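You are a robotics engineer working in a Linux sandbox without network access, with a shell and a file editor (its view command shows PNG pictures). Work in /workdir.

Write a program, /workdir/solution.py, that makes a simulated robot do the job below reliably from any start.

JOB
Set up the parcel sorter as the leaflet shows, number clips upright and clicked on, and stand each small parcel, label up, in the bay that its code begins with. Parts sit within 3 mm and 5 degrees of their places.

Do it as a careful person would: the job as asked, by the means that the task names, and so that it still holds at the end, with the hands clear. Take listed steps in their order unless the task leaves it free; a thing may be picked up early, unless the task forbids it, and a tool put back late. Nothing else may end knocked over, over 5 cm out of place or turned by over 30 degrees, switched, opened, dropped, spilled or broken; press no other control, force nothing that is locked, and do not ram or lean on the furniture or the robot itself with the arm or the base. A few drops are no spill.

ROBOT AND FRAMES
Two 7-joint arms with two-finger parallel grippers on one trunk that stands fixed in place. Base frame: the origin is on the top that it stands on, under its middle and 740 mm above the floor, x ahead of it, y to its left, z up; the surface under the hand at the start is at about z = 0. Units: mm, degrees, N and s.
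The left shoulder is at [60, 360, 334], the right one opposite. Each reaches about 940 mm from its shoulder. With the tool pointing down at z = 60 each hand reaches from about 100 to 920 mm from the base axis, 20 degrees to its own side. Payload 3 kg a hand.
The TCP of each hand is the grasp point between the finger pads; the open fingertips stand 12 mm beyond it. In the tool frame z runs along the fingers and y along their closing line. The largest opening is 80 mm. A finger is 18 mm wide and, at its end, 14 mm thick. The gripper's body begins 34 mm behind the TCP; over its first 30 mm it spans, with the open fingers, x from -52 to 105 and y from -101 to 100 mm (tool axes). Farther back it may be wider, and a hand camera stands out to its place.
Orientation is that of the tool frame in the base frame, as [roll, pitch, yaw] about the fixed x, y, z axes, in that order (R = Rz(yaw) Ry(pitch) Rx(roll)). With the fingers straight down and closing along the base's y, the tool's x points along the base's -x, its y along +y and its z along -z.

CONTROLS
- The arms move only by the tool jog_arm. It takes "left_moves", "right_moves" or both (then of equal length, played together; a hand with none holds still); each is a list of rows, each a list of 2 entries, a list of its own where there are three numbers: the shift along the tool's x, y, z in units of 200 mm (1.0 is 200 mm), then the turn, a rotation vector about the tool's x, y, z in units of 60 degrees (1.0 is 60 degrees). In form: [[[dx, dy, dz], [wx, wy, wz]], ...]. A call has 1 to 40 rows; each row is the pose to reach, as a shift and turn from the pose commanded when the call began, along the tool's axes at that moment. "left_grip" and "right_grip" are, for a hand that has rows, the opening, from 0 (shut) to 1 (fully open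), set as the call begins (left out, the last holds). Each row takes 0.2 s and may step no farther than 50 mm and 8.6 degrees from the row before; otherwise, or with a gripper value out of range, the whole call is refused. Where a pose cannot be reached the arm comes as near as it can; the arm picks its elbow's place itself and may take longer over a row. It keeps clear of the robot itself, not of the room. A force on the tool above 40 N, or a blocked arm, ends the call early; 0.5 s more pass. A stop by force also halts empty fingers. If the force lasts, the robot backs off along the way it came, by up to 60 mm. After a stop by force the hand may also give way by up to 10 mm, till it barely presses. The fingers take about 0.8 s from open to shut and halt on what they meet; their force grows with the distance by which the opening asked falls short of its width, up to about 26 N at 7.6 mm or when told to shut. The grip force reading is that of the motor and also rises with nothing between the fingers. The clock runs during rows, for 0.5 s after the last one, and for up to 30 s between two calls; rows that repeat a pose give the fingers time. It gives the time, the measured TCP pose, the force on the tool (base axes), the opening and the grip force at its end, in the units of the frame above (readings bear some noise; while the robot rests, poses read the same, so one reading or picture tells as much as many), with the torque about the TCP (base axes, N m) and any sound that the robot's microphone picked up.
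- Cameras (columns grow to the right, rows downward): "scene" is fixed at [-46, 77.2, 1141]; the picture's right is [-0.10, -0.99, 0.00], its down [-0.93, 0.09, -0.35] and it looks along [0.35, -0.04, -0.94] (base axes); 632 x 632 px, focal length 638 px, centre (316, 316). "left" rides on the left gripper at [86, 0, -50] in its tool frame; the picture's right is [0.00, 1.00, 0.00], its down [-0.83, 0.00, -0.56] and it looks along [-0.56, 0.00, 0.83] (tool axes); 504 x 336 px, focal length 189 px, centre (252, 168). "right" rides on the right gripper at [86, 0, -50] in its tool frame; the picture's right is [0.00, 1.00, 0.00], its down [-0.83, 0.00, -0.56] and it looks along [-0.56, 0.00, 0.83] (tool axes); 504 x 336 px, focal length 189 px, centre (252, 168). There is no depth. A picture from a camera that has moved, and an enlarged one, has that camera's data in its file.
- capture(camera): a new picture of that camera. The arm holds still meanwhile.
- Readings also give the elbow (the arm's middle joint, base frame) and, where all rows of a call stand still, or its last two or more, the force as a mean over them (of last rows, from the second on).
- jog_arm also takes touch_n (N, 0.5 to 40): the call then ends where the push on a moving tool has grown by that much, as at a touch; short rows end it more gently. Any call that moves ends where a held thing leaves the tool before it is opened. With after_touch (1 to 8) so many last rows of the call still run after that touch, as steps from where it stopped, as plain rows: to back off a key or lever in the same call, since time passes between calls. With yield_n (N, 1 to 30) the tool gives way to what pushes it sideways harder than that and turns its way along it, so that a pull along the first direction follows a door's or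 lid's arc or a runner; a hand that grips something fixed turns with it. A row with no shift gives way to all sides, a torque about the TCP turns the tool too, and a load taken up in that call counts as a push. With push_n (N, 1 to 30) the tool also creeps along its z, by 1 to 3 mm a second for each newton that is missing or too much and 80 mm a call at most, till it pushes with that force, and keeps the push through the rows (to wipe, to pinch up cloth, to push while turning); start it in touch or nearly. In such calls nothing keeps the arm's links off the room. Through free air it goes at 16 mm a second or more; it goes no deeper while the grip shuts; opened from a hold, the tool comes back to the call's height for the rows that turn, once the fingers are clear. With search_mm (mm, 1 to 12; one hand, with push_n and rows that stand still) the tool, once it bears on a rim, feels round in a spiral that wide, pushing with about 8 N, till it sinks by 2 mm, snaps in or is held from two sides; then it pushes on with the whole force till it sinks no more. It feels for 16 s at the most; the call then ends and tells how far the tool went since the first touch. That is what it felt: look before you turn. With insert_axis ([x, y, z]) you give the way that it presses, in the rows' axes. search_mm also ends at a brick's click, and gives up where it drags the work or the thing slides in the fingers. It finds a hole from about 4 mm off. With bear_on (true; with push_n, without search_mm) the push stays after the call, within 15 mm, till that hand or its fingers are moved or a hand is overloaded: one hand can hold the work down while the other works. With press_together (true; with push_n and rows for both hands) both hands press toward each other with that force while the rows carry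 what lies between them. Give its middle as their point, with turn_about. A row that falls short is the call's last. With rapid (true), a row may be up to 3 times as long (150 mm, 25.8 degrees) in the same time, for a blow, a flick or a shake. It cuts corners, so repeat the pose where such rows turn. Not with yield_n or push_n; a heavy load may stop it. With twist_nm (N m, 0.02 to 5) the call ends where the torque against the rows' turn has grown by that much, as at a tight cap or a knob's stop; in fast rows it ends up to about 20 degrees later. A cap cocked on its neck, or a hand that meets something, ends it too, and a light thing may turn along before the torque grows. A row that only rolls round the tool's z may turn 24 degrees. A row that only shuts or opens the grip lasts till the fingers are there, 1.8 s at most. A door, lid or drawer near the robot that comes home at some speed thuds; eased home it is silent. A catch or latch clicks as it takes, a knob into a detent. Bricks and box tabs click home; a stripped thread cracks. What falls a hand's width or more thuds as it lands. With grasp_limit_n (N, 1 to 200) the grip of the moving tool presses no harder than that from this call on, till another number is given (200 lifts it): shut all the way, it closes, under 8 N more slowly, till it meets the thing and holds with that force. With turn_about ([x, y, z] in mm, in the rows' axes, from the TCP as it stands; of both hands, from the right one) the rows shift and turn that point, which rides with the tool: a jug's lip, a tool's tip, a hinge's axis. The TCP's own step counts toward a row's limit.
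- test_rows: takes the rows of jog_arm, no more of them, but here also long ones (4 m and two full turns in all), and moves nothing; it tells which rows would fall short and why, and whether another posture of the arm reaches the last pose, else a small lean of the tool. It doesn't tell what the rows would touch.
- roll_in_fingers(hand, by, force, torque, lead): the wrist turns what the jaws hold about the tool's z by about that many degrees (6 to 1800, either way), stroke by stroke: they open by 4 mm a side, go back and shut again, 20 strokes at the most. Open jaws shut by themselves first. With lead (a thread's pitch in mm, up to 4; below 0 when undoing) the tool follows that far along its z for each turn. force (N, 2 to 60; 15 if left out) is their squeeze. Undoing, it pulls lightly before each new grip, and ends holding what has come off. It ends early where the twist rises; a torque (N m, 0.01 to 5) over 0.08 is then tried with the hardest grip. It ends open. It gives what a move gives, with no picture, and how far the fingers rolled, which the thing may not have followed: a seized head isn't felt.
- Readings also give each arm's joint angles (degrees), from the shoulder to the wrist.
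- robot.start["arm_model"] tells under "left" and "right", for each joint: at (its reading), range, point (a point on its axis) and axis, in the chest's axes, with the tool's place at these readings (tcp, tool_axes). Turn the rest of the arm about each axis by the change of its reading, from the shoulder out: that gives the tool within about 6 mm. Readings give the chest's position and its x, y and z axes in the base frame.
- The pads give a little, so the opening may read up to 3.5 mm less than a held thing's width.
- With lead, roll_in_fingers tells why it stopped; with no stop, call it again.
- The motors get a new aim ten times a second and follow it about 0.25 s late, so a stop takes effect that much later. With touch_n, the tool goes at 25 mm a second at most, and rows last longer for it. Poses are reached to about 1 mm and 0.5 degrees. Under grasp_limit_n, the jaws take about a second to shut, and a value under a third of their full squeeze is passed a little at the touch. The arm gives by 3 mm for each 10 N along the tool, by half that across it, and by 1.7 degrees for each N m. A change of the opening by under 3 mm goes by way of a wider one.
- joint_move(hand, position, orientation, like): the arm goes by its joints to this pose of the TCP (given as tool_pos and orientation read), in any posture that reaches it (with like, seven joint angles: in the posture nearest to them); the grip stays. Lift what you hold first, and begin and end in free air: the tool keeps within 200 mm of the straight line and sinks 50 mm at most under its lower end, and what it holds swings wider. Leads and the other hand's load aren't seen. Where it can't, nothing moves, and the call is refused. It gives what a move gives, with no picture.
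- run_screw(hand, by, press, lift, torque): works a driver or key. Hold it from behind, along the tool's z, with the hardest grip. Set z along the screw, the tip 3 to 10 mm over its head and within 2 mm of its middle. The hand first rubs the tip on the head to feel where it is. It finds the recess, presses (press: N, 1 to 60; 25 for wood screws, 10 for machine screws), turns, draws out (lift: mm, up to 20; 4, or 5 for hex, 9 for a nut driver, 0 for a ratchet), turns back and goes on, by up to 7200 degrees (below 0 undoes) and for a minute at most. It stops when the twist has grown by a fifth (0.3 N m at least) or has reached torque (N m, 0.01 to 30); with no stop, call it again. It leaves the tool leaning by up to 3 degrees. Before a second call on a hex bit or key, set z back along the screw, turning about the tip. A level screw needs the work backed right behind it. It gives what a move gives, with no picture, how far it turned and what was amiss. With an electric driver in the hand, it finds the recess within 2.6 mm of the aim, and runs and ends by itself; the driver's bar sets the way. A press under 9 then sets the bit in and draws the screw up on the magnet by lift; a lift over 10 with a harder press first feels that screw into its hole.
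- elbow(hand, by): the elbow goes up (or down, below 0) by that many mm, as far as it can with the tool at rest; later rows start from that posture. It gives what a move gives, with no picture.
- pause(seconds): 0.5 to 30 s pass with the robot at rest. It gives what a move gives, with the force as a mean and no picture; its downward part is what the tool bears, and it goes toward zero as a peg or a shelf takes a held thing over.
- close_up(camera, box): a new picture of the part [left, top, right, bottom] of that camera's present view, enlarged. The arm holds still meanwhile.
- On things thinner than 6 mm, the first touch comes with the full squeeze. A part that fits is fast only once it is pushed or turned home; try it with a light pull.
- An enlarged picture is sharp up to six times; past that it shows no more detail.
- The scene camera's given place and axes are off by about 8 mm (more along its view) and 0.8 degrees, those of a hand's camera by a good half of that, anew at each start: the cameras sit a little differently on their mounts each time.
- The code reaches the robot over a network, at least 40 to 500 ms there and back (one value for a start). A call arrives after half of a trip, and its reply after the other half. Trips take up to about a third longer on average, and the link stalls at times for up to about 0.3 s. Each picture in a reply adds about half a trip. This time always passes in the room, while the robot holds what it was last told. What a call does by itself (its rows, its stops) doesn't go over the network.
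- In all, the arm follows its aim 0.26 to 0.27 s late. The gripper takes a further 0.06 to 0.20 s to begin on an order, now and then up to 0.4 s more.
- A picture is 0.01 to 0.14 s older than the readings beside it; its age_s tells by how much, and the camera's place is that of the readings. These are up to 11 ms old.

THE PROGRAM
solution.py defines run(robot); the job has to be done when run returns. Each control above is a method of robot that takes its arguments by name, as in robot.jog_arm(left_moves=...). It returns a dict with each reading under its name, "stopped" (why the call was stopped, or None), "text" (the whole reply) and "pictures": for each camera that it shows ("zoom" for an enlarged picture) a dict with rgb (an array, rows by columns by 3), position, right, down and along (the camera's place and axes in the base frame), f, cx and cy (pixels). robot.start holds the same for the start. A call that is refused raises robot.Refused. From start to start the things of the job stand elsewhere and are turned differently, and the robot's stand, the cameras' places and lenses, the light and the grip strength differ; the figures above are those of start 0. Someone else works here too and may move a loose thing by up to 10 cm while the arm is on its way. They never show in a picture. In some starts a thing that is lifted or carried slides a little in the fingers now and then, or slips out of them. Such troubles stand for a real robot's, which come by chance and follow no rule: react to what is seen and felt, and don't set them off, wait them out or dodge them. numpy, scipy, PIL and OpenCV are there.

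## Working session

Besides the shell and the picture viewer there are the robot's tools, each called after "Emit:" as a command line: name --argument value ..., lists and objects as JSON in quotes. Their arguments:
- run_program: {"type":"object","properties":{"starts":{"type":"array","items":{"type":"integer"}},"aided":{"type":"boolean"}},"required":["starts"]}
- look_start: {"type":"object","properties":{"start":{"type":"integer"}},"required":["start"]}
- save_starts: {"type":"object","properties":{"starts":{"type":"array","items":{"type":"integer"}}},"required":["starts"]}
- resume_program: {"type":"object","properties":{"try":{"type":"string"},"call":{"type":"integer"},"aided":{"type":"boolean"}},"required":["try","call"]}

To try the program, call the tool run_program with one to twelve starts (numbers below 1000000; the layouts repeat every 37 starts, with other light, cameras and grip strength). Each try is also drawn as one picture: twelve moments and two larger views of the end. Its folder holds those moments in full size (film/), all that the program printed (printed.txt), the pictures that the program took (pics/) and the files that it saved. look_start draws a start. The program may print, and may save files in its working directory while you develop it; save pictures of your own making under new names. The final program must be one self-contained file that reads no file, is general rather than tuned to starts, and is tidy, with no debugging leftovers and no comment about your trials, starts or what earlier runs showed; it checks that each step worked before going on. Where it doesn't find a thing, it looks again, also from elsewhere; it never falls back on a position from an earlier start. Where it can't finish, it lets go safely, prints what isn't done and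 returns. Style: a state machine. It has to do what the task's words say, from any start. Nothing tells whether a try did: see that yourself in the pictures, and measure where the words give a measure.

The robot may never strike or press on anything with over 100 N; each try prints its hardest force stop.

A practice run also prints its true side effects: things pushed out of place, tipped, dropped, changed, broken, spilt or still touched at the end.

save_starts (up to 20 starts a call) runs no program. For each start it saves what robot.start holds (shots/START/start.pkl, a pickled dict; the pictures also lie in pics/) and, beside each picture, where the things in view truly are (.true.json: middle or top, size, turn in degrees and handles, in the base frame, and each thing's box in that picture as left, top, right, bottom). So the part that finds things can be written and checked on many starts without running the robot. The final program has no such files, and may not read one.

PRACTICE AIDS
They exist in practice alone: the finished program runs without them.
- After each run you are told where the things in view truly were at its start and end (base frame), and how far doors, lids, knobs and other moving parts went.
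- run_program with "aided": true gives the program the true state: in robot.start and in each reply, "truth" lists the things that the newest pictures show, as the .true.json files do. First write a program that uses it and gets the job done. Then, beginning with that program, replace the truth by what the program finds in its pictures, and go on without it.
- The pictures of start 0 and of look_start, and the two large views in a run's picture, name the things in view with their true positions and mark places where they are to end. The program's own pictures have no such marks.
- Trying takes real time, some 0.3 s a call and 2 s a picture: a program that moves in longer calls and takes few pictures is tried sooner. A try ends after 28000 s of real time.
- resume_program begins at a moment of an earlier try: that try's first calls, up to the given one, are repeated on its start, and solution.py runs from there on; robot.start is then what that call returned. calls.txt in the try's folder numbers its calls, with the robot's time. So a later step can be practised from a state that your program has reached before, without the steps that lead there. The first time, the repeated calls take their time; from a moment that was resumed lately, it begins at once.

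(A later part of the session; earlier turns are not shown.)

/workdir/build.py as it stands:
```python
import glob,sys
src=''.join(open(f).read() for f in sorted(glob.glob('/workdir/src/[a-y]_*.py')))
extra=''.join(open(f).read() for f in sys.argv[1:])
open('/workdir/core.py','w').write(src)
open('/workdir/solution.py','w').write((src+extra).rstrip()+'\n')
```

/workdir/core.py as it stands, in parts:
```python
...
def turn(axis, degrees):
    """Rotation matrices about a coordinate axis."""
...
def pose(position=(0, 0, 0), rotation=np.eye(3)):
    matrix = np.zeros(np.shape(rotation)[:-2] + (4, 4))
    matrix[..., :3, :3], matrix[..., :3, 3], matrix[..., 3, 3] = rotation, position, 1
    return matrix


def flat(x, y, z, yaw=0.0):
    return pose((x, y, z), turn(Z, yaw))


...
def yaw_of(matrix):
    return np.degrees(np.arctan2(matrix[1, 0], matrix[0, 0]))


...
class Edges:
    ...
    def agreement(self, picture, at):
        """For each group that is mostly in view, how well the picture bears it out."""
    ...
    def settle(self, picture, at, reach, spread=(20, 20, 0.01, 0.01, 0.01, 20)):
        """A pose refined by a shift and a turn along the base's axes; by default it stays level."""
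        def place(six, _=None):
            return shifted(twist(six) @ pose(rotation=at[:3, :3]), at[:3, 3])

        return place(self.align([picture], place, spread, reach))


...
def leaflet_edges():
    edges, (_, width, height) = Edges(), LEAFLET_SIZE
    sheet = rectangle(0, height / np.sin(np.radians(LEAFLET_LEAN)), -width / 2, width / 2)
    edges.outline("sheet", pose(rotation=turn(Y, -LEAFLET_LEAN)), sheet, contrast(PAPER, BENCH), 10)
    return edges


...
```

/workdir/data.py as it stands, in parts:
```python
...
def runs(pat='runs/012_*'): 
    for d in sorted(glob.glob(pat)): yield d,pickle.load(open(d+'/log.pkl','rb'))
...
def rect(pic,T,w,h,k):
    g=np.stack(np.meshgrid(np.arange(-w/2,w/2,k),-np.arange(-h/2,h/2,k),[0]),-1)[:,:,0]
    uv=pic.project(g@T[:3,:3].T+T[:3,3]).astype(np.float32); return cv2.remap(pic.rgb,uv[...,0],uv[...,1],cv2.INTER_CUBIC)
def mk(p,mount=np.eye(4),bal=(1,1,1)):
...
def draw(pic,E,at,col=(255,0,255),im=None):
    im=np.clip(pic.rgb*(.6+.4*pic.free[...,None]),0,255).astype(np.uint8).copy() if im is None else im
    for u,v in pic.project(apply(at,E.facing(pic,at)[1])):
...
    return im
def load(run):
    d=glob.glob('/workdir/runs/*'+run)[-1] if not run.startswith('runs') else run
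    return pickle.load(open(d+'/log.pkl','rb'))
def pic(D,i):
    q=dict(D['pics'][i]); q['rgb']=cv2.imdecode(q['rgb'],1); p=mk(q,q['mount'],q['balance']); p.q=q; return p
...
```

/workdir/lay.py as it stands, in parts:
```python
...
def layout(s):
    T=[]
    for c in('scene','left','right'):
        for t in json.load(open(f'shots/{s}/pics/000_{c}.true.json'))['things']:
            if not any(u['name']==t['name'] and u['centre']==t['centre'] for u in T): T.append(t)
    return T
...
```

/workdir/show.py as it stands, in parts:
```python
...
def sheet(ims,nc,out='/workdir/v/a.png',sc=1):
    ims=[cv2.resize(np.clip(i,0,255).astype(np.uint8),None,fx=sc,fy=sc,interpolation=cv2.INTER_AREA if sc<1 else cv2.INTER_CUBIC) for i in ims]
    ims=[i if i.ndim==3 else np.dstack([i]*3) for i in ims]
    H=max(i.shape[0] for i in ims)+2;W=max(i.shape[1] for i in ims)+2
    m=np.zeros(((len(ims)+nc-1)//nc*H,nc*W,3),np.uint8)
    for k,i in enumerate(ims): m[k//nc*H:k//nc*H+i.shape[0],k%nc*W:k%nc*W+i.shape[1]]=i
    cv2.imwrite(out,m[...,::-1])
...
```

```bash
cd /workdir && cat src/f_edges.py src/g_looks.py
```

```text
# ---------------------------------------------------------------------------- matching outlines to pictures

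# Turns red, green and blue into brightness and two (magnified) measures of colour.
OPPONENT = np.array([[1, 1, 1], [4.2, -4.2, 0], [2.4, 2.4, -4.8]], np.float32).T


def contrast(inside, outside):
    """How two colours differ, whatever the exposure."""
    inside, outside = np.asarray(inside, np.float32), np.asarray(outside, np.float32)
    return (inside - outside) @ OPPONENT / ((inside + outside).sum(-1, keepdims=True) + 20)


def likeness(seen, expected):
    """1 where a contrast is as expected, 0 where there is none and -1 where it is reversed."""
    size = norm(expected, axis=-1)
    return (seen * expected).sum(-1) / (size * np.maximum(norm(seen, axis=-1), size / 2))


class Edges:
    """Samples of a thing's outlines, in named groups. Seen from outside, the inside is on an edge's left."""

    def __init__(self, play=0.6):
        self.play = play  # how far the real outlines may stray from these
        self.rows, self.groups = np.zeros((0, 5, 3)), np.zeros(0, "U16")

    def line(self, group, a, b, normal, change, step, beyond=(0, 0, 0)):
        length = norm(b - a)
        count = max(1, round(length / step))
        rows = [(a + (b - a) * (k + 0.5) / count, (b - a) / length, normal, beyond, change) for k in range(count)]
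        self.rows, self.groups = np.concatenate([self.rows, rows]), np.r_[self.groups, [group] * count]

    def outline(self, group, frame, polygon, change, step):
        """A closed outline in the frame's xy plane."""
        points = apply(frame, np.c_[polygon, np.zeros(len(polygon))])
        for a, b in zip(points, np.roll(points, -1, 0)):
            self.line(group, a, b, frame[:3, Z], change, step)

    def digit(self, group, frame, number, height, change):
        for polygon in DIGITS[number]:
            self.outline(group, frame, np.reshape(polygon, (-1, 2)) * height / 200, change, height / 5)

    def silhouette(self, group, size, rounding, change, step):
        """The rounded edges of a box; each counts only where its other face is turned away."""
        for normal, beyond in itertools.product(np.r_[np.eye(3), -np.eye(3)], repeat=2):
            along = np.cross(normal, beyond)
            if along.any():
                a, b = ((normal + beyond + end * along) * (size / 2 - rounding) for end in (-1, 1))
                self.line(group, a, b, normal, change, step, beyond * rounding)

    def only(self, *groups, every=1):
        part, keep = Edges(self.play), np.isin(self.groups, groups)
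        part.rows, part.groups = self.rows[keep][::every], self.groups[keep][::every]
        return part

    def facing(self, picture, at):
        """For the samples that face the camera: their indices, points and inward directions in the picture."""
        points, along, normal, beyond, _ = self.rows.transpose(1, 0, 2)
        sight = apply(inverse(at), picture.camera[:3, 3]) - points
        sight /= norm(sight, axis=1, keepdims=True)
        least = np.where(beyond.any(1), 0, 0.2)
        index = np.flatnonzero(((sight * normal).sum(1) > least) & ((sight * beyond).sum(1) <= 0))
        outward = np.cross(along, sight)
        points = points + outward * (norm(beyond, axis=1) / (norm(outward, axis=1) + 1e-9))[:, None]
        pixels = picture.project(apply(at, points[index]))
        tangent = picture.project(apply(at, points[index] + 0.1 * along[index])) - pixels
        return index, points[index], tangent[:, ::-1] * (1, -1) / (norm(tangent, axis=1, keepdims=True) + 1e-9)

    def profiles(self, picture, at, reach, gap):
        """The contrast across each visible sample, at whole pixels up to reach on either side of it."""
        samples = self.facing(picture, at)
        index, points, inward = (column[picture.shows(apply(at, samples[1]))] for column in samples)
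        steps = np.arange(-reach - gap, reach + gap + 1)
        colours = picture.colours(picture.project(apply(at, points))[:, None] + inward[:, None] * steps[:, None])
        return index, points, inward, contrast(colours[:, 2 * gap:], colours[:, :-2 * gap])

    def agreement(self, picture, at):
        """For each group that is mostly in view, how well the picture bears it out."""
        play, gap = (int(np.clip(round(mm * picture.scale(at)), 1, 8)) for mm in (self.play, 1))
        index, _, _, seen = self.profiles(picture, at, play, gap)
        scores = likeness(seen, self.rows[index, 4:]).max(1)
        groups, facing = self.groups[index], self.groups[self.facing(picture, at)[0]]
        return {group: scores[groups == group].mean() for group in np.unique(groups)
                if (groups == group).sum() > 0.3 * (facing == group).sum()}

    def scan(self, picture, poses, shifts, gap, keep=3):
        """The poses that match best when each is tried at each shift; gap is the slack in mm."""
        found = []
        for at in poses:
            index, points, inward = self.facing(picture, at)
            if not len(index):
                continue
            pixels = picture.project(apply(at, points) + shifts[:, None])
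            across = inward * gap * picture.scale(at)
            seen = contrast(picture.colours(pixels + across), picture.colours(pixels - across))
            scores = (likeness(seen, self.rows[index, 4].astype(np.float32)) * picture.clear(pixels)).mean(1)
            found.append((scores.max(), shifted(at, shifts[scores.argmax()])))
        chosen = []
        for _, at in sorted(found, key=lambda entry: -entry[0]):
            if len(chosen) < keep and all(max(difference(at, other)) > 20 for other in chosen):
                chosen.append(at)
        return chosen

    def align(self, pictures, place, spread, reach):
        """The numbers for which place(numbers, picture) lays the outlines on the pictures' edges.

        They are expected within spread of zero; edges are sought up to reach (mm) away.
        """
        spread = np.asarray(spread, float)
        numbers = np.zeros(len(spread))
        for share in (1, 0.7, 0.45, 0.3, 0.15, 0.1):
            slopes, misses, weights, plays = [], [], [], []
            for picture in pictures:
                at = place(numbers, picture)
                span = max(2, int(np.ceil(reach * share * picture.scale(at))))
                index, points, inward, seen = self.profiles(picture, at, span + 1, 1 + (picture.scale(at) > 1.5))
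                expected = self.rows[index, 4:]
                response = (seen * expected).sum(-1) / (expected ** 2).sum(-1)
                steps = np.arange(-span, span + 1)
                best = 1 + (response[:, 1:-1] * (1 - 0.5 * (steps / span) ** 2)).argmax(1)
                before, peak, after = (response[np.arange(len(best)), best + k] for k in (-1, 0, 1))
                vertex = (after - before) / np.maximum(2 * (2 * peak - before - after), 1e-6)
                misses.append(best - span - 1 + np.clip(vertex, -1, 1))
                weights.append(np.clip(peak * 4, 0, 1) ** 2)
                plays.append(np.full(len(index), max(0.6, span / 4)))
                nudged = np.array([place(numbers + step, picture) for step in np.eye(len(spread)) * 0.01])
                moves = picture.project(apply(nudged, points)) - picture.project(apply(at, points))
                slopes.append((moves * inward).sum(-1).T / 0.01)
            slopes, misses, weights, plays = map(np.concatenate, (slopes, misses, weights, plays))
            step = np.zeros(len(spread))
            for slack in (4, 2, 1, 1):
                trust = weights / ((slack * plays) ** 2 + (misses - slopes @ step) ** 2)
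                step = np.linalg.solve(slopes.T * trust @ slopes + np.diag(spread ** -2.0),
                                       slopes.T * trust @ misses - numbers / spread ** 2)
            numbers += step
        return numbers

    def settle(self, picture, at, reach, spread=(20, 20, 0.01, 0.01, 0.01, 20)):
        """A pose refined by a shift and a turn along the base's axes; by default it stays level."""
        def place(six, _=None):
            return shifted(twist(six) @ pose(rotation=at[:3, :3]), at[:3, 3])

        return place(self.align([picture], place, spread, reach))


def lattice(x, y, step):
    """Level shifts of up to x and y either way."""
    lines = (np.arange(-(half // step), half // step + 1) * step for half in (x, y))
    return np.stack(np.meshgrid(*lines, [0]), -1).reshape(-1, 3)


# ---------------------------------------------------------------------------- what the things look like

# Outlines of the bold digits on tray, clips and labels: x, y, x, y ... for a height of 200.
DIGITS = {
    1: [(-11, 100, -61, 67, -61, 36, -13, 66, -13, -70, -62, -70, -62, -100, 73, -100, 73, -70, 27, -70, 27, 100)],
    2: [(-37, 95, -64, 68, -69, 46, -29, 44, -22, 62, -3, 71, 15, 66, 24, 45, 17, 25, -35, -22, -60, -52, -70, -72,
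         -70, -99, 69, -99, 69, -67, -23, -67, -4, -42, 32, -14, 54, 10, 66, 42, 60, 74, 44, 92, 21, 101, -14, 102)],
    3: [(-9, 104, -40, 95, -63, 75, -69, 49, -32, 45, -23, 66, -5, 72, 17, 66, 23, 45, 14, 25, -24, 19, -24, -13,
         12, -16, 27, -35, 24, -57, -1, -68, -23, -61, -34, -41, -74, -45, -66, -73, -50, -90, -26, -99, 14, -101,
         48, -89, 68, -60, 71, -37, 62, -15, 29, 4, 57, 22, 65, 48, 59, 76, 44, 92, 21, 102)],
    4: [(53, 100, 8, 100, -76, -29, -76, -59, 14, -59, 14, -100, 53, -100, 53, -59, 79, -59, 79, -30, 53, -30),
        (14, 62, 14, -30, -42, -30)],
    5: [(-58, 100, -65, -10, -29, -12, -13, 0, 5, 1, 23, -10, 31, -33, 17, -63, -7, -68, -33, -46, -71, -50, -53, -84,
         -28, -97, 9, -100, 49, -85, 67, -61, 73, -32, 67, -3, 48, 23, 13, 35, -24, 27, -22, 70, 58, 70, 58, 100)],
    6: [(-12, 102, -51, 76, -65, 46, -70, 13, -70, -25, -63, -59, -47, -82, -22, -98, 12, -102, 36, -95, 57, -78,
         69, -50, 70, -23, 58, 9, 29, 28, -2, 29, -30, 12, -26, 43, -19, 59, -3, 70, 18, 65, 27, 50, 63, 59, 53, 83,
         16, 103), (-8, -2, 18, -6, 29, -31, 22, -61, 3, -70, -21, -57, -28, -26)]}

# Colours, at an exposure that shows the bench as BENCH.
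BENCH, WHITE, INK, CARD, PAPER = (135, 135, 135), (232, 232, 235), (50, 48, 45), (135, 112, 68), (165, 160, 152)
COLOURS = {1: (185, 50, 48), 2: (215, 108, 35), 3: (205, 173, 35), 4: (50, 133, 70), 5: (45, 90, 178), 6: (108, 60, 155)}
SURE = 0.62  # the least agreement at which a thing counts as seen

# The turns that lay a box on each of its faces, upright first, and those that leave its shape as it is.
RESTS = [np.eye(3), turn(X, 90), turn(X, -90), turn(Y, 90), turn(Y, -90), turn(X, 180)]
FLIPS = [pose(rotation=rotation) for rotation in (np.eye(3), turn(Z, 180), turn(X, 180), turn(Y, 180))]


def rectangle(x0, x1, y0, y1):
    return [(x0, y0), (x1, y0), (x1, y1), (x0, y1)]


def tray_edges():
    edges = Edges()
    for number, (x, y) in BAYS.items():
        edges.digit(str(number), flat(x, y + np.sign(y), FLOOR, -90), number, 36.7, contrast(BENCH, INK) * 0.8)
    return edges


def leaflet_edges():
    edges, (_, width, height) = Edges(), LEAFLET_SIZE
    sheet = rectangle(0, height / np.sin(np.radians(LEAFLET_LEAN)), -width / 2, width / 2)
    edges.outline("sheet", pose(rotation=turn(Y, -LEAFLET_LEAN)), sheet, contrast(PAPER, BENCH), 10)
    return edges


@lru_cache(None)
def part_edges(part):
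    edges, (length, width, height) = Edges(1.8 if part.kind == "parcel" else 0.6), part.size
    top = pose((0, 0, height / 2))
    if part.kind == "clip":
        colour = COLOURS[part.number]
        edges.silhouette("shape", part.size, 2, contrast(np.multiply(colour, 0.8), BENCH), 2)
        edges.digit("digit", top, part.number, 13.2, contrast(INK if part.number in (2, 3) else WHITE, colour))
    elif part.kind == "parcel":
        edges.silhouette("shape", part.size, 3, contrast(np.multiply(CARD, 0.7), BENCH), 6)
        edges.outline("label", top, rectangle(-17, 39, -18, 18), contrast(WHITE, CARD), 4)
        edges.digit("digit", top @ pose((-8.6, 1.5, 0)), part.number, 13.2, contrast(INK, WHITE))
        for quarter, (x, way) in itertools.product(range(4), ((4, -1), (21.5, 1))):
            face = turn(X, 90 * quarter)
            _, across, out = np.abs(face.T @ part.size) / 2
            a, b = (face @ (x - length / 2, end * way * (across - 3), out) for end in (-1, 1))
            edges.line("band", a, b, face[:, Z], contrast(COLOURS[part.number], CARD), 5)
    else:
        spans = [(-length / 2, -3.1), (3.1, length / 2)] if part.kind == "short divider" else [(-length / 2, length / 2)]
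        change = contrast(WHITE, np.add(WHITE, BENCH) / 2)
        for x0, x1 in spans:
            ring = apply(top, np.c_[rectangle(x0, x1, -width / 2, width / 2), np.zeros(4)])
            for a, b, group, step in zip(ring, np.roll(ring, -1, 0), ("rim", "ends") * 2, (4, 0.8) * 2):
                edges.line(group, a + (b - a) * 0.15 * (step < 1), b - (b - a) * 0.15 * (step < 1), top[:3, Z], change, step)
    return edges


def resting(part, rotation, x, y, level=0.0):
    return pose((x, y, level + np.abs(rotation[Z]) @ part.size / 2), rotation)


def belief(part, pictures, at):
    """How well pictures bear out that the part is at this pose."""
    agreements = [part_edges(part).agreement(picture, at) for picture in pictures]
    best = {group: max(a.get(group, -1) for a in agreements) for a in agreements for group in a}
    scores = list(best.values())
    return (np.mean(scores) + min(scores)) / 2 if scores else 0.0


def colour_spots(picture, number):
    """Middles and areas (in pixels) of the patches that have the colour of a number."""
    hue, saturation, value = np.moveaxis(cv2.cvtColor(picture.rgb, cv2.COLOR_RGB2HSV), -1, 0)
    own_hue, own_saturation, _ = cv2.cvtColor(np.float32([[COLOURS[number]]]), cv2.COLOR_RGB2HSV)[0, 0]
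    warm = number in (2, 3)  # these two are near the colour of cardboard and wood
    mask = (np.abs((hue - own_hue + 180) % 360 - 180) < (7.5 if warm else 18)) & (value > 25) & (picture.free > 0)
    mask &= saturation > own_saturation * (0.7 if warm else 0.5)
    _, _, stats, middles = cv2.connectedComponentsWithStats(cv2.dilate(mask.astype(np.uint8), np.ones((3, 3))))
    return list(zip(middles[1:], stats[1:, cv2.CC_STAT_AREA]))


def recognise(part, picture, spot, rests=RESTS[:1], level=0.0):
    """The likeliest pose of a clip or parcel whose colour shows at a pixel, and the belief in it."""
    edges, parcel = part_edges(part), part.kind == "parcel"
    coarse = edges.only("shape", "label", "band", every=2)
    gap, slack, yaws = (3, 24, range(0, 360, 8)) if parcel else (2, 10, range(0, 180, 12))
    mark = np.array([13 - part.size[X] / 2 if parcel else 0, 0, 0])
    found = []
    for rest in rests:
        poses = []
        for rotation in turn(Z, yaws) @ rest:
            at = resting(part, rotation, 0, 0, level)
            middle = picture.at_height(spot, level + (at[Z, 3] - level) * 1.6) - rotation @ mark
            poses.append(shifted(at, middle * (1, 1, 0)))
        for at in coarse.scan(picture, poses, lattice(slack, slack, gap), gap, keep=2):
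            at = coarse.settle(picture, at, 2 * gap)
            for flip in FLIPS[:1 if parcel else 2]:
                fitted = edges.settle(picture, at @ flip, gap)
                found.append((fitted, belief(part, [picture], fitted)))
    return max(found, key=lambda entry: entry[1], default=(None, 0.0))
```

```bash
cd /workdir && cat src/i_eyes.py src/j_skills.py src/k_job.py
```

```text
# ---------------------------------------------------------------------------- looking

# Places to look at for loose parts, in the tray's frame; the likeliest come first.
ZONES = [(120, 370), (-30, 100), (0, -430), (-30, -170), (260, -380), (260, 330), (-150, 420), (-100, -680),
         (200, -680), (-220, -200), (-220, 150), (120, 0)]


class Eyes:
    """Finds things with the hands' cameras and notes them in the world."""

    def __init__(self, mover):
        self.mover, self.planner, self.world, self.hands = mover, mover.planner, mover.world, mover.hands
        self.tray_pictures = []

    def wide_picture(self, hand):
        picture = hand.photograph()
        gains = picture.white_balance()
        picture.rgb *= np.float32(gains)
        hand.balance = hand.balance * gains
        return picture

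    def find_tray(self):
        edges = tray_edges()
        for y, heading in ((-145, 0), (200, 0), (-450, 0), (-145, 60), (200, -60), (-450, 60)):
            hand = self.mover.overlook(np.array([300, y, 0]), 560, heading)
            if hand is None:
                continue
            picture = self.wide_picture(hand)
            poses = [flat(300, y, 0, yaw) for yaw in ((-4, 0, 4) if heading == 0 else range(-20, 21, 4))]
            for at in edges.only(*edges.groups, every=2).scan(picture, poses, lattice(110, 420, 4), 3.2, keep=1):
                at = edges.settle(picture, at, 8)
                if sum(score > SURE for score in edges.agreement(picture, at).values()) >= 5:
                    self.world.tray = at
                    self.tray_pictures.append(picture)
                    return
        raise Setback("the tray is not to be seen")

    def photograph_tray(self, hand):
        """Takes pictures of the tray's digits from three sides."""
        tray, headings = self.world.tray, []
        for y, distances in ((0, (420, 520)), (-60, (240, 330, 420, 520)), (60, (240, 330, 420, 520))):
            for distance in distances:
                viewpoint = self.mover.visit(
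                    self.planner.viewpoints(hand, apply(tray, (0, y, 0)), distance),
                    lambda v: v.strain + (85 - v.slope) / 15 - min([100] + [angle_between(v.heading, h) for h in headings]) / 12)
                if viewpoint:
                    if not headings:
                        self.tray_pictures.append(self.wide_picture(hand))
                    self.tray_pictures.append(hand.photograph(apply(tray, corners((120, 260, 12)))))
                    headings.append(viewpoint.heading)
                    break

    def calibrate(self):
        """Works out how the cameras sit on their mounts, and where exactly the tray is."""
        edges, start = tray_edges(), self.world.tray

        def unpack(numbers):
            mounts = {hand: twist(numbers[3 + 6 * k:9 + 6 * k]) for k, hand in enumerate(self.hands)}
            return start @ flat(numbers[0], numbers[1], 0, numbers[2]), mounts

        def place(numbers, picture):
            tray, mounts = unpack(numbers)
            return picture.camera @ inverse(picture.stated @ mounts[picture.hand]) @ tray

        numbers = edges.align(self.tray_pictures, place, (20, 20, 2) + (4, 4, 5, 0.5, 0.5, 0.5) * 2, 14)
        scores = [s for p in self.tray_pictures for s in edges.agreement(p, place(numbers, p)).values()]
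        if np.median(scores) < 0.85:
            raise Setback("the pictures of the tray do not agree")
        self.world.tray, mounts = unpack(numbers)
        for hand in self.hands:
            hand.mount = mounts[hand]

    def find_leaflet(self):
        edges, expected = leaflet_edges(), self.world.tray @ flat(215, 0, 0)
        for heading in (0, 50, -50):
            hand = self.mover.overlook(expected[:3, 3], 520, heading, slope=70)
            if hand is None:
                continue
            picture = self.wide_picture(hand)
            poses = [expected @ flat(0, 0, 0, yaw) for yaw in range(-14, 15, 2)]
            fits = [edges.settle(picture, at, 6) for at in edges.scan(picture, poses, lattice(50, 110, 4), 3.5)]
            scores = [edges.agreement(picture, at).get("sheet", 0) for at in fits]
            if max(scores, default=0) > 0.7:
                self.world.leaflet = fits[np.argmax(scores)]
                return

    def find_stored(self, hand, parts):
        """Looks for dividers in their holders."""
        expected = [self.world.tray @ part.stored for part in parts]
        picture = hand.photograph(np.vstack([apply(at, corners(part.size + 50)) for at, part in zip(expected, parts)]))
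        for part, near in zip(parts, expected):
            edges = part_edges(part)
            poses = [near @ flat(0, 0, 0, yaw) for yaw in (-2, 0, 2)]
            for at in edges.scan(picture, poses, lattice(16, 16, 2), 2, keep=1):
                at = edges.settle(picture, at, 3)
                if belief(part, [picture], at) > SURE:
                    part.pose = at

    def explained(self, picture, pixel):
        """Whether a pixel shows a known part, the leaflet, the other kit or a wall."""
        world, known = self.world, Obstacles()
        for block in OTHER_KIT_BLOCKS + WALL_BLOCKS:
            known.add(world.tray, *block)
        for part in world.parts:
            if part.pose is not None and not part.is_divider:
                known.add_box(part.pose, part.size)
        if world.leaflet is not None:
            depth, width, height = LEAFLET_SIZE
            known.add(world.leaflet, 10, depth, 10 - width / 2, width / 2 - 10, height, LEAFLET_LEAN)
        sight = np.array([picture.at_height(pixel, height) for height in range(12, 280, 6)])
        return known.clearance(sight) < 1

    def search(self, hand):
        """Looks for all missing clips and parcels from where the hand is."""
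        wide = self.wide_picture(hand)
        for number in COLOURS:
            for pixel, area in sorted(colour_spots(wide, number), key=lambda spot: -spot[1]):
                missing = [p for p in self.world.parts if p.pose is None and p.number == number and not p.is_divider]
                middle = wide.at_height(pixel, 35)
                area /= wide.scale(pose(middle)) ** 2
                if not missing or not 130 < area < 9000 or self.explained(wide, pixel):
                    continue
                zoom = hand.photograph(middle + corners((150, 150, 30)))
                self.identify(zoom, zoom.project(middle), missing)

    def identify(self, zoom, pixel, parts):
        spots = [spot for spot in colour_spots(zoom, parts[0].number) if norm(spot[0] - pixel) < 50]
        if spots:
            pixel = max(spots, key=lambda spot: spot[1])[0]
        for part in parts:
            at, score = recognise(part, zoom, pixel)
            if score > SURE and "digit" in part_edges(part).agreement(zoom, at):
                part.pose = at
                return

    def survey(self, wanted):
        """Looks round the bench until the wanted parts are found."""
        world = self.world
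        for heading, zone in itertools.product((0, 70, -70), ZONES):
            if all(part.pose is not None for part in wanted):
                return
            hand = self.mover.overlook(apply(world.tray, (*zone, 0)), 520 if heading == 0 else 380, heading)
            if hand is None:
                continue
            for kind in ("short divider", "long divider"):
                parts = [part for part in world.parts if part.kind == kind and part.pose is None]
                if parts and norm(parts[0].stored[:2, 3] - zone) < 230:
                    self.find_stored(hand, parts)
            self.search(hand)

    def confirm(self, hand, part, at):
        """The part's pose, if the hand's camera shows it close to the expected one; else None."""
        picture = hand.photograph(apply(at, corners(part.size + 16)))
        at = part_edges(part).settle(picture, at, 5)
        return at if belief(part, [picture], at) > SURE else None

    def held_pose(self, hand):
        """Where the held part sits in the tool's frame, or None if the picture does not tell."""
        part, tool, edges = hand.part, hand.tool, part_edges(hand.part)
        picture = hand.photograph(apply(tool @ hand.held, corners(part.size + 16)))

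        def place(six, _=None):
            return tool @ twist(six) @ hand.held

        at = place(edges.align([picture], place, (5, 0.7, 5, 1, 8, 1), 5))
        return inverse(tool) @ at if belief(part, [picture], at) > SURE else None


# ---------------------------------------------------------------------------- handling parts

class Skills:
    """Takes and fits parts, checking each step."""

    def __init__(self, eyes):
        self.eyes, self.mover, self.world = eyes, eyes.mover, eyes.world

    def check_hold(self, hand, width):
        if not width - 5 < hand.width < width + 2.5:
            raise Setback(f"{hand.part} is not in the fingers as it should be")

    def take(self, transfer):
        part, grasp, stance = transfer.part, transfer.grasp, transfer.pick
        hand = stance.hand
        if hand.width < FULLY_OPEN - 2:
            hand.grip(FULLY_OPEN)
        self.mover.go(stance)
        expected, part.pose = part.pose, self.eyes.confirm(hand, part, part.pose)
        if part.pose is None or max(difference(part.pose, expected)) > 5:
            raise Setback(f"{part} is not where it was")
        tool = part.pose @ grasp.tip @ grasp.tool
        hover = shifted(tool, stance.hover[:3, 3] - stance.tool[:3, 3])
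        hand.jog(hover, hold=3, opening=stance.opening)
        if hand.jog(tool, step=5, touch_n=5)["stopped"]:
            hand.jog(hover)
            raise Setback(f"the fingers met something on their way to {part}")
        hand.grip(0)
        hand.part, hand.held = part, inverse(grasp.tool)
        self.check_hold(hand, grasp.width)
        hand.jog(hover, step=12)
        self.check_hold(hand, grasp.width)

    def put(self, transfer):
        part, stance, goal = transfer.part, transfer.put, transfer.goal
        hand = stance.hand
        self.mover.go(stance)
        self.check_hold(hand, transfer.grasp.width)
        held = self.eyes.held_pose(hand)
        if held is not None:
            hand.held = held
        tool = goal @ inverse(hand.held)
        if part.kind == "clip" and transfer.final:
            self.click_on(hand, tool)
        else:
            self.lower(hand, tool, 42 if transfer.final else 10)
        hand.grip(stance.opening, hold=2)
        hand.part, part.pose = None, goal
        hand.jog(raised(hand.aim, stance.hover[Z, 3] - stance.tool[Z, 3]), step=12)
        hand.grip(FULLY_OPEN)
        part.pose = self.eyes.confirm(hand, part, goal)
        if part.pose is None:
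            raise Setback(f"{part} is not where it was put")

    def lower(self, hand, tool, height):
        """Lowers the held part until it rests at its place, feeling for the way in."""
        for dx, dy in ((0, 0), (1, 0), (-1, 0), (0, 1), (0, -1), (2, 0), (-2, 0)):
            aim = tool @ pose((dx, dy, 0))
            hand.jog(raised(aim, height), step=15)
            hand.jog(raised(aim, -3), step=4, touch_n=6)
            if hand.tool[Z, 3] < tool[Z, 3] + 2:
                return
        raise Setback(f"{hand.part} does not go into its place")

    def click_on(self, hand, tool):
        for dx, dy in ((0, 0), (1.5, 0), (-1.5, 0), (0, 1.5), (0, -1.5)):
            aim = tool @ pose((dx, dy, 0))
            hand.jog(raised(aim, 15), step=15)
            reply = hand.jog(raised(aim, -4), step=1.5, touch_n=22)
            if "snap" in str(reply.get("heard")):
                hand.jog(raised(hand.aim, 3))
                return
        raise Setback(f"{hand.part} does not click on")


# ---------------------------------------------------------------------------- the job

class Job:
    """The state machine. Each state is a method that returns the next state."""

    def __init__(self, robot):
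        readings = dict(robot.start)
        self.hands = [Hand(robot, name, readings) for name in ("left", "right")]
        self.world = World()
        self.planner = Planner(self.world, self.hands)
        self.mover = Mover(self.planner)
        self.eyes = Eyes(self.mover)
        self.skills = Skills(self.eyes)
        self.part, self.transfer = None, None

    def run(self):
        state = self.raise_hands
        while state:
            try:
                state = state()
            except Setback as setback:
                print(f"Setback: {setback}.")
                state = self.recover

    def raise_hands(self):
        for hand in self.hands:
            hand.jog(raised(hand.aim, max(1, 380 - hand.aim[Z, 3])), step=45)
        return self.find_tray

    def find_tray(self):
        self.eyes.find_tray()
        return self.calibrate

    def calibrate(self):
        for hand in sorted(self.hands, key=lambda hand: hand.parked is not None):
            self.eyes.photograph_tray(hand)
        self.eyes.calibrate()
        return self.survey

    def survey(self):
        self.eyes.find_leaflet()
        self.eyes.survey(self.world.parts)
        self.world.surveyed = True
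        return self.choose_part

    def choose_part(self):
        self.part = next((part for part in self.world.parts if not part.done and part.setbacks < 3), None)
        if self.part is None:
            return self.finish
        return self.find_part if self.part.pose is None else self.plan

    def find_part(self):
        self.eyes.survey([self.part])
        if self.part.pose is None:
            self.part.setbacks += 3
            raise Setback(f"{self.part} is not to be seen")
        return self.plan

    def plan(self):
        part = self.part
        self.transfer = self.planner.direct(part, part.pose, part.places(self.world.tray), self.world.obstacles([part]))
        if self.transfer is None:
            part.setbacks += 3
            raise Setback(f"there is no way to move {part}")
        return self.take

    def take(self):
        self.skills.take(self.transfer)
        return self.put

    def put(self):
        self.skills.put(self.transfer)
        self.part.done = True
        return self.choose_part

    def recover(self):
        if self.part is None:
            return None
        self.part.setbacks += 1
        for hand in self.hands:
            if hand.part is not None:
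                hand.part.pose, hand.part = None, None
                hand.grip(hand.width + 10)
                hand.jog(raised(hand.aim, 60))
                hand.grip(FULLY_OPEN)
        return self.choose_part

    def finish(self):
        for hand in self.hands:
            self.mover.park(hand, 60)
        for part in self.world.parts:
            if not part.done:
                print(f"Not done: {part}.")
        return None


def run(robot):
    Job(robot).run()
```

```bash
cd /workdir && cat dev_log.py data.py pv.py why.py show.py lay.py; ls runs; ls shots | head -50; ls shots/0
```

```text
import pickle,time,traceback
_run=run
def run(robot):
    np.set_printoptions(precision=1,suppress=True,linewidth=200)
    out=open('trace.txt','w'); pics=[]; S=dict(n=0,t=0,truth=None); worlds=[]
    def say(*a): print(*a,file=out,flush=True)
    class Spy:
        Refused=robot.Refused; start=robot.start
        def __getattr__(s,n):
            def f(**k):
                S['n']+=1
                try: r=getattr(robot,n)(**k)
                except robot.Refused as e: say('  #%d %s REFUSED %s'%(S['n'],n,e)); raise
                S['t']=r.get('t',S['t'])
                if n in('capture','close_up'):
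                    h=[x for x in job.hands if x.name==k['camera']][0]
                    d=dict(list(r['pictures'].values())[0]); d['rgb']=cv2.imencode('.png',d['rgb'])[1]
                    d.update(hand=h.name,tool=h.tool,truth=r.get('truth'),width=h.width,mount=h.mount,balance=h.balance,held=h.held,part=str(h.part),call=S['n']); pics.append(d); S['truth']=r.get('truth')
                    say('  #%d pic%d %s'%(S['n'],len(pics)-1,n))
                elif n!='test_rows':
                    h=k.get('hand') or('left' if 'left_moves' in k else 'right')
                    say('  #%d t%.0f %s %s'%(S['n'],S['t'],n[:5],h[0]),np.array(r[h+'_tool_pos']),'w',r[h+'_width'],'F',np.array(r[h+'_ft_force']),{a:b for a,b in k.items() if a not in('hand','position','orientation','like') and 'moves' not in a} or '',r['stopped'] or '',r.get('heard') or '')
                return r
            return f
    job=Job(Spy())
    def show(v):
        if isinstance(v,np.ndarray) and v.shape==(4,4): return 'P%s%s'%(v[:3,3],Rotation.from_matrix(v[:3,:3]).as_euler('xyz',degrees=True))
        if isinstance(v,Transfer): return 'T(%s %s grasp %s cost %.1f pick %.1f open %.0f put %.1f open %.0f goal %s)'%(v.part,v.pick.hand.name,show(v.grasp.tool),v.grasp.cost,v.pick.cost,v.pick.opening,v.put.cost,v.put.opening,show(v.goal))
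        if isinstance(v,Hand): return v.name
        if isinstance(v,(Part,float,int,str,bool)) or v is None: return str(v)
        return ''
    def wrap(o,n):
        f=getattr(o,n)
        def g(*a,**k):
            t=time.process_time()
            try: r=f(*a,**k)
            except Setback as e:
                say(n,'SETBACK',e); raise
            say(n,*[show(x) for x in a],'->',show(r),'cpu%.1f'%(time.process_time()-t))
            if n=='held_pose' and r is not None: say('    slide',untwist(r@inverse(a[0].held)))
            if n in('confirm','held_pose') and S['truth']:
                p=(a[2] if r is None else r) if n=='confirm' else a[0].tool@(a[0].held if r is None else r)
                t=min(S['truth'],key=lambda t:norm(t['centre']-p[:3,3]) if 'centre' in t else 1e9); say('    truth',t['name'],t['centre'],t.get('yaw'),t.get('tilt'),'err',p[:3,3]-t['centre'])
            if n in('survey','calibrate') :
                W=job.world; say('    tray',show(W.tray),'leaflet',show(W.leaflet),*[untwist(h.mount) for h in job.hands])
                if n=='survey': say('    '+'; '.join('%s %s'%(p,'?' if p.pose is None else np.r_[p.pose[:3,3],yaw_of(p.pose)].round()) for p in W.parts)); worlds.append((W.tray,W.leaflet,[p.pose for p in W.parts]))
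            return r
        setattr(o,n,g)
    for o,names in((job.eyes,'find_tray calibrate find_leaflet survey confirm held_pose relocate'),(job.planner,'direct plan'),(job.skills,'take put'),(job,'find_part recover')):
        for n in names.split():
            if hasattr(o,n): wrap(o,n)
    if hasattr(job.planner,'plan'): del job.planner.direct
    try: job.run()
    except Exception: say(traceback.format_exc()); print(traceback.format_exc())
    print('calls',S['n'],'pics',len(pics),'t',S['t'])
    pickle.dump(dict(pics=pics,worlds=worlds,start={k:v for k,v in robot.start.items() if k!='pictures'}),open('log.pkl','wb'))
from core import *
import pickle,glob,types
np.set_printoptions(precision=2,suppress=True,linewidth=170)
def runs(pat='runs/012_*'): 
    for d in sorted(glob.glob(pat)): yield d,pickle.load(open(d+'/log.pkl','rb'))
def named(D,n): return [t for t in D['truth'] if t['name']==n]
def tpose(t): return flat(*t['centre'],t['yaw'])
def rect(pic,T,w,h,k):
    g=np.stack(np.meshgrid(np.arange(-w/2,w/2,k),-np.arange(-h/2,h/2,k),[0]),-1)[:,:,0]
    uv=pic.project(g@T[:3,:3].T+T[:3,3]).astype(np.float32); return cv2.remap(pic.rgb,uv[...,0],uv[...,1],cv2.INTER_CUBIC)
def mk(p,mount=np.eye(4),bal=(1,1,1)):
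    f=apply(p['tool'],finger_points(p['width'])); return Picture(p,types.SimpleNamespace(mount=mount,balance=bal),(f[::2],f[1::2]))
def draw(pic,E,at,col=(255,0,255),im=None):
    im=np.clip(pic.rgb*(.6+.4*pic.free[...,None]),0,255).astype(np.uint8).copy() if im is None else im
    for u,v in pic.project(apply(at,E.facing(pic,at)[1])):
        if 0<=u<im.shape[1]-1 and 0<=v<im.shape[0]-1: im[int(v+.5),int(u+.5)]=col
    return im
def load(run):
    d=glob.glob('/workdir/runs/*'+run)[-1] if not run.startswith('runs') else run
    return pickle.load(open(d+'/log.pkl','rb'))
def pic(D,i):
    q=dict(D['pics'][i]); q['rgb']=cv2.imdecode(q['rgb'],1); p=mk(q,q['mount'],q['balance']); p.q=q; return p
class Fake:
    def __init__(s,D):
        s.start=dict(D['start']); s.start['pictures']=pickle.load(open('/workdir/shots/0/start.pkl','rb'))['pictures']
        z=pickle.load(open('/workdir/shots/0/start.pkl','rb'))
        for k in z:
            if k.startswith(('left_','right_')): s.start[k]=z[k]
def jobof(D,w=0):
    job=Job(Fake(D)); W=job.world; W.tray,W.leaflet,P=D['worlds'][w]; W.surveyed=True
    for p,a in zip(W.parts,P): p.pose=a
    return job
import sys
from data import *
from show import sheet
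D=load(sys.argv[1]); sheet([cv2.putText(pic(D,int(i)).rgb.clip(0,255).astype(np.uint8),i,(5,20),0,.7,(255,0,255),2) for i in sys.argv[2].split(',')],int(sys.argv[3]) if len(sys.argv)>3 else 3,sc=float(sys.argv[4]) if len(sys.argv)>4 else 1)
from data import *
import collections
def why(job,part,O):
    P=job.planner; c=collections.Counter(); best={}
    for g,h,tool,room in P.picks(part,part.pose,O):
        arm=h.arm
        Q,s=arm.postures(tool)
        if not len(Q): c[h.name,'noik']+=1; continue
        if not len(arm.postures(raised(tool,48))[0]): c[h.name,'noik hover']+=1; continue
        S=arm.spheres(Q); links=S[:,arm.TRUNK.stop:2-len(HAND_SPHERES)]; idle=P.other(h)
        a=sphere_gap(S[:,arm.TRUNK],S[:,arm.DISTAL]); b=O.clearance(links[...,:3],links[...,3]); d=np.max([sphere_gap(S,idle.arm.spheres(idle.arm.park(k))) for k in PARK_HEADINGS],0)
        m=np.minimum(np.minimum(a-14,b-8),d-35); i=m.argmax()
        c[h.name,'ok' if m[i]>0 else ['self','bench','other'][np.argmin([a[i]-14,b[i]-8,d[i]-35])]]+=1
        if m[i]>best.get(h.name,(-999,))[0]: best[h.name]=(m[i].round(),a[i].round(),b[i].round(),d[i].round(),Q[i].round(),tool[:3,2],np.argsort(s).tolist().index(i))
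    print(dict(c))
    for k in best: print('   ',k,*best[k])
if __name__=='__main__':
  for run,idx in(('013_start123',(7,)),('013_start124',(9,))):
    D=load(run); job=jobof(D); W=job.world
    for i in idx:
        for p in W.parts[:i]: p.pose=p.places(W.tray)[0]
        part=W.parts[i]; print(part,part.pose[:3,3],yaw_of(part.pose)); why(job,part,W.obstacles([part]))
  print(job.hands[0].arm.limits.T)
import pickle,sys,cv2,numpy as np
def sheet(ims,nc,out='/workdir/v/a.png',sc=1):
    ims=[cv2.resize(np.clip(i,0,255).astype(np.uint8),None,fx=sc,fy=sc,interpolation=cv2.INTER_AREA if sc<1 else cv2.INTER_CUBIC) for i in ims]
    ims=[i if i.ndim==3 else np.dstack([i]*3) for i in ims]
    H=max(i.shape[0] for i in ims)+2;W=max(i.shape[1] for i in ims)+2
    m=np.zeros(((len(ims)+nc-1)//nc*H,nc*W,3),np.uint8)
    for k,i in enumerate(ims): m[k//nc*H:k//nc*H+i.shape[0],k%nc*W:k%nc*W+i.shape[1]]=i
    cv2.imwrite(out,m[...,::-1])
if __name__=='__main__':
    L=pickle.load(open(sys.argv[1],'rb'))['log']; tags=sys.argv[2].split(',')
    sheet([p['rgb'] for p in L if p['tag'] in tags],int(sys.argv[3]),sc=float(sys.argv[4]))
import json,glob,numpy as np
def layout(s):
    T=[]
    for c in('scene','left','right'):
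        for t in json.load(open(f'shots/{s}/pics/000_{c}.true.json'))['things']:
            if not any(u['name']==t['name'] and u['centre']==t['centre'] for u in T): T.append(t)
    return T
if __name__=='__main__':
  for s in range(37):
    T=layout(s); out=[]
    y0=[t for t in T if t['name']=='long divider']
    for t in T:
        if t['name'] in('small parcel','number clip'):
            c=np.array(t['centre'][:2]); dl=np.hypot(*(c-[60,360])); dr=np.hypot(*(c-[60,-360]))
            d=min(dl,dr); b=[60,360] if dl<dr else [60,-360]
            az=np.degrees(np.arctan2(*(c-b)[::-1])); rel=abs((t['yaw']-az+90)%180-90)
            if d<260 or d>760 or np.hypot(*c)<170: out.append('%s(%d,%d) d%d/%d rel%d'%(t['name'][0].upper().replace('S','P').replace('N','C'),*c,d,max(dl,dr),rel))
    print(s,y0[0]['centre'][:2] if y0 else None,sum(t['name']=='small parcel' for t in T),sum(t['name']=='number clip' for t in T),[ (t['name'],t['centre'],t['yaw']) for t in T if 'leaf' in t['name']][:1],' '.join(out))
003_start14
004_start14
005_start4
006_start4
007_start4
008_start4
008_start41
009_start53
010_start42
011_start74
011_start95
012_start111
012_start112
012_start113
012_start114
012_start115
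012_start116
012_start117
012_start118
012_start119
012_start120
012_start121
012_start122
013_start123
013_start124
014_start123
015_start123
015_start124
0
1
10
11
12
13
14
15
16
17
18
19
2
20
21
22
23
24
25
26
27
28
29
3
30
31
32
33
34
35
36
4
5
6
7
8
9
pics
start.pkl
```

View /workdir/start0/pics/000_scene.png

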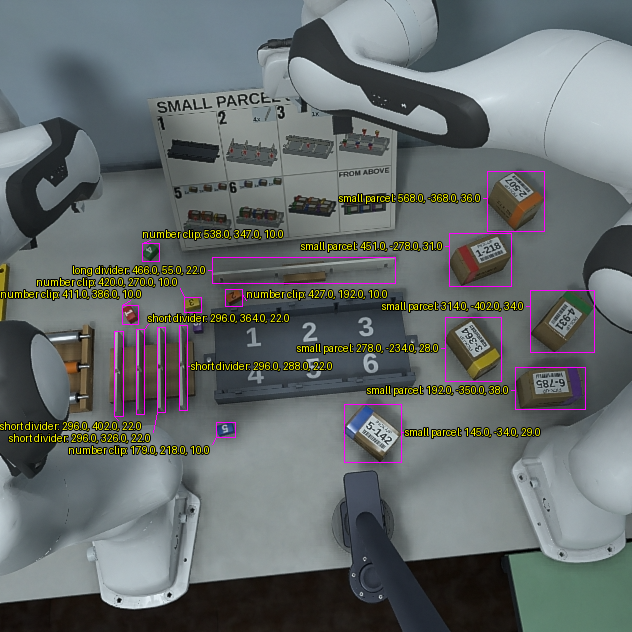

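```bash
cd /workdir && python build.py dev_log.py && head -60 runs/013_start123/trace.txt | cut -c1-200 | grep -n -E "pic|find_|calib|tray" ; ls runs/013_start123; tail -3 runs/013_start123/trace.txt | cut -c1-200; cat runs/013_start123/printed.txt | tail -5
```

```text
5:  #5 pic0 capture
6:find_tray -> None cpu2.3
8:  #7 pic1 capture
9:  #8 pic2 close_up
11:  #10 pic3 close_up
14:  #13 pic4 close_up
17:  #16 pic5 capture
18:  #17 pic6 close_up
20:  #19 pic7 close_up
22:  #21 pic8 close_up
23:calibrate -> None cpu0.5
24:    tray P[311.2 104.5  -0. ][-0.  0.  0.] leaflet None [-2.2  2.1 -3.2 -0.2  0.  -0.1] [-0.   1.5 -7.4 -0.7 -0.1 -0.1]
26:  #23 pic9 capture
28:  #25 pic10 capture
30:  #27 pic11 capture
31:find_leaflet -> None cpu6.7
33:  #29 pic12 close_up
34:  #30 pic13 capture
35:  #31 pic14 close_up
36:  #32 pic15 close_up
37:  #33 pic16 close_up
38:  #34 pic17 close_up
39:  #35 pic18 close_up
40:  #36 pic19 close_up
41:  #37 pic20 close_up
43:  #39 pic21 close_up
44:  #40 pic22 capture
45:  #41 pic23 close_up
46:  #42 pic24 close_up
47:  #43 pic25 close_up
48:  #44 pic26 close_up
49:  #45 pic27 close_up
50:  #46 pic28 close_up
51:  #47 pic29 close_up
53:    tray P[311.2 104.5  -0. ][-0.  0.  0.] leaflet P[525.3  70.5   0. ][-0.   0.  -4.6] [-2.2  2.1 -3.2 -0.2  0.  -0.1] [-0.   1.5 -7.4 -0.7 -0.1 -0.1]
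55:direct short divider 1 P[296.8 337.6  22. ][-0.   0.   0.1]   -> T(short divider 1 right grasp P[25.  0. 12.][180.   0. 180.] cost 1.0 pick 0.0 open 17 put 0.4 open 13 goal P[311.1 260.5  23.8][   0. 
58:  #50 pic30 close_up
calls.txt
film
film.png
log.pkl
pics
printed.txt
solution.py
trace.txt
    truth small parcel [276.0, 0.0, 44.0] -90.0 0 err [-0.6 -0.2 -0.2]
put T(parcel 6 left grasp P[ 6.  0. 28.][180.  15.   0.] cost 1.4 pick 1.2 open 62 put 1.1 open 58 goal P[274.6   0.5  43.8][ -0.  -0. -90.]) -> None cpu0.3
  #780 t1544 joint l [213.4 625.6 491.6] w 79.7 F [-1.2  0.1 -0.4]   
Not done: clip 5.
Not done: parcel 1.
Not done: parcel 4.
Not done: parcel 5.
calls 780 pics 267 t 1544.5
```

```bash
cd /workdir && cat > t.py <<'E'
from data import *
from show import sheet
D=load('013_start123'); W=D['worlds'][0]; E=leaflet_edges(); ims=[]
for i in (9,10,11):
    p=pic(D,i); at=E.settle(p,W[1],6); print(E.agreement(p,W[1]),E.agreement(p,at),at[:3,3],yaw_of(at))
    ims.append(draw(p,E,W[1]))
sheet(ims,3,sc=1)
E
python t.py
```

```text
{np.str_('sheet'): np.float64(0.6927944813874871)} {np.str_('sheet'): np.float64(0.6716897324517986)} [513.75  69.5   -0.  ] -3.8025893169002742
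{np.str_('sheet'): np.float64(0.5892418110836978)} {np.str_('sheet'): np.float64(0.6289038811254023)} [520.27  62.29   0.  ] -1.547339094381548
{np.str_('sheet'): np.float64(0.7410582940291673)} {np.str_('sheet'): np.float64(0.7791447293988664)} [523.94  70.94   0.  ] -4.901141856617057
```

View /workdir/v/a.png

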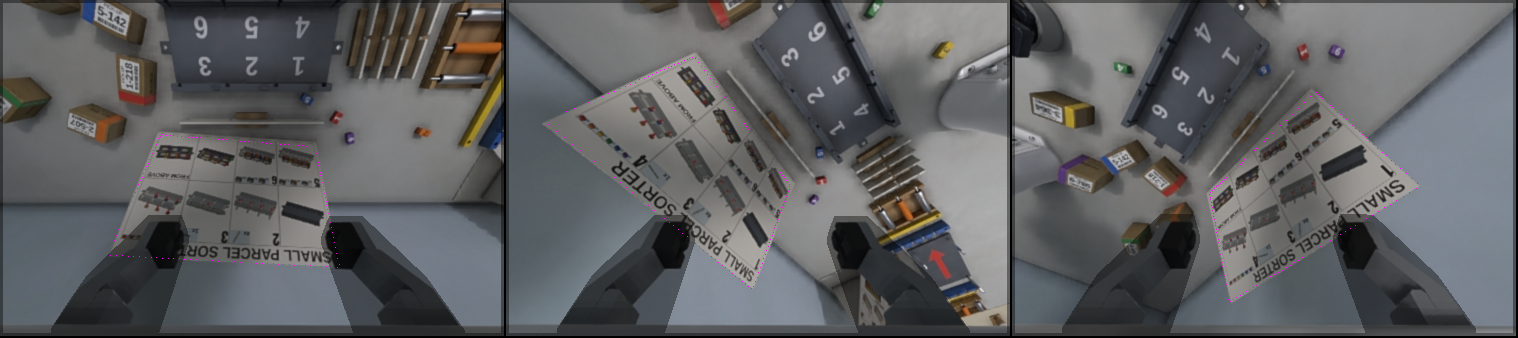

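```bash
cd /workdir && cat > t.py <<'E'
from data import *
from show import sheet
M=pickle.load(open('mounts.pkl','rb')); print(type(M), list(M.items())[0] if isinstance(M,dict) else M[0])
d,D=next(runs()); print(D.keys(), [ (p.get('tag'),p['hand']) for p in D['log']] if 'log' in D else '')
print([t for t in D['truth'] if 'leaf' in t['name'] or 'instr' in t['name']], set(t['name'] for t in D['truth']))
E
python t.py; sed -n 1,57p dev_survey.py | cut -c1-170 | tail -25
```

```text
<class 'dict'> ('runs/012_start111', {'right': array([[ 1.  ,  0.  , -0.02, -0.74],
       [-0.  ,  1.  ,  0.01, -3.22],
       [ 0.02, -0.01,  1.  , -5.12],
       [ 0.  ,  0.  ,  0.  ,  1.  ]]), 'left': array([[ 1.  , -0.  ,  0.  ,  0.3 ],
       [ 0.  ,  1.  , -0.  ,  1.72],
       [-0.  ,  0.  ,  1.  , -6.74],
       [ 0.  ,  0.  ,  0.  ,  1.  ]]), 'leftb': array([1.04, 0.98, 0.99], dtype=float32), 'rightb': array([1.02, 0.98, 1.  ], dtype=float32)})
dict_keys(['log', 'moves', 'truth', 'tray']) [('find', 'right'), ('cal', 'right'), ('cal', 'right'), ('cal', 'right'), ('cal', 'left'), ('cal', 'left'), ('cal', 'left'), ('zone', 'left'), ('zoom', 'left'), ('zoom', 'left'), ('zoom', 'left'), ('rack', 'left'), ('zone', 'left'), ('zoom', 'left'), ('zoom', 'left'), ('zoom', 'left'), ('long', 'left'), ('zone', 'left'), ('zoom', 'left'), ('zoom', 'left'), ('zone', 'right'), ('zoom', 'right'), ('zoom', 'right'), ('zoom', 'right')]
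[] {'short divider', 'small parcel', 'number clip', 'long divider'}
        for d in(250,330,420,520):
            V=list(P.viewpoints(h,W.tray[:3,3],d))
            if len({v[0] for v in V})>=4: break
        sel=[]
        for k in range(3):
            sel.append(min(V,key=lambda v:v[4]+(85-v[1])/15-min([abs((v[0]-u[0]+180)%360-180) for u in sel]+[100])/12))
        sel.sort(key=lambda v:v[2][6])
        for v in sel:
            try: visit(h,v)
            except Setback as e: print(e); continue
            spy.tag='cal'; h.photograph(apply(W.tray,corners((150,280,12))))
    seen=set()
    for zone in((20,370),(-30,100),(-30,-170),(0,-430)):
        T=apply(W.tray,(*zone,0))
        h,v=min(((h,v) for h in hands for v in P.viewpoints(h,T,520,headings=(0,30,330,60,300))),key=lambda a:a[1][4]+(85-a[1][1])/8+abs((a[1][0]+180)%360-180)/60+(a[0].p
        try: visit(h,v)
        except Setback as e: print(e); continue
        spy.tag='zone'; pic=h.photograph(); spy.tag='zoom'
        for t in log[-1]['truth']:
            c=np.array(t['centre']); key=tuple(c)
            if t['name'] in('small parcel','number clip') and key not in seen and (abs(c[1]-T[1])<200 or zone[1]<-400) and pic.shows(c,25):
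                seen.add(key); h.photograph(c+corners(np.array(t['size']).max()*np.array([1.2,1.2,.8])))
        if zone[1]==370: spy.tag='rack'; h.photograph(apply(W.tray,corners((200,200,60))+(-15,290,20)))
        if zone[1]==100: spy.tag='long'; h.photograph(apply(W.tray,corners((60,400,60))+(155,0,20)))
    pickle.dump(dict(log=log,moves=moves,truth=list(truth.values()),tray=W.tray),open('log.pkl','wb'))
```

```bash
cd /workdir && cat > t.py <<'E'
from data import *
from show import sheet
from lay import layout
M=pickle.load(open('mounts.pkl','rb')); ims=[]
print({s:[(t['centre'],t['yaw'],t['size']) for t in layout(s) if 'leaf' in t['name']] for s in range(37) if any('leaf' in t['name'] for t in layout(s))})
E=leaflet_edges()
for k,(d,D) in enumerate(runs()):
    q=[p for p in D['log'] if p['tag']=='zone'][1]; p=mk(q,M[d][q['hand']],M[d][q['hand']+'b'])
    L=[t for t in layout(k) if 'leaf' in t['name']]
    if not L: continue
    at=flat(*L[0]['centre'][:2],0,(L[0]['yaw']+45)%90-45)@flat(-93,0,0)
    T=at@pose(rotation=turn(Y,-63))@flat(148,0,0,-90)
    ims.append(rect(p,T,460,340,1))
sheet(ims[:6],3)
E
python t.py
```

```text
{3: [([617.0, 115.0, 133.0], -84.0, [420.0, 193.0, 265.0])], 5: [([607.0, -368.0, 133.0], -95.0, [420.0, 193.0, 265.0])], 13: [([610.0, -102.0, 133.0], -89.0, [420.0, 193.0, 265.0])]}
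```

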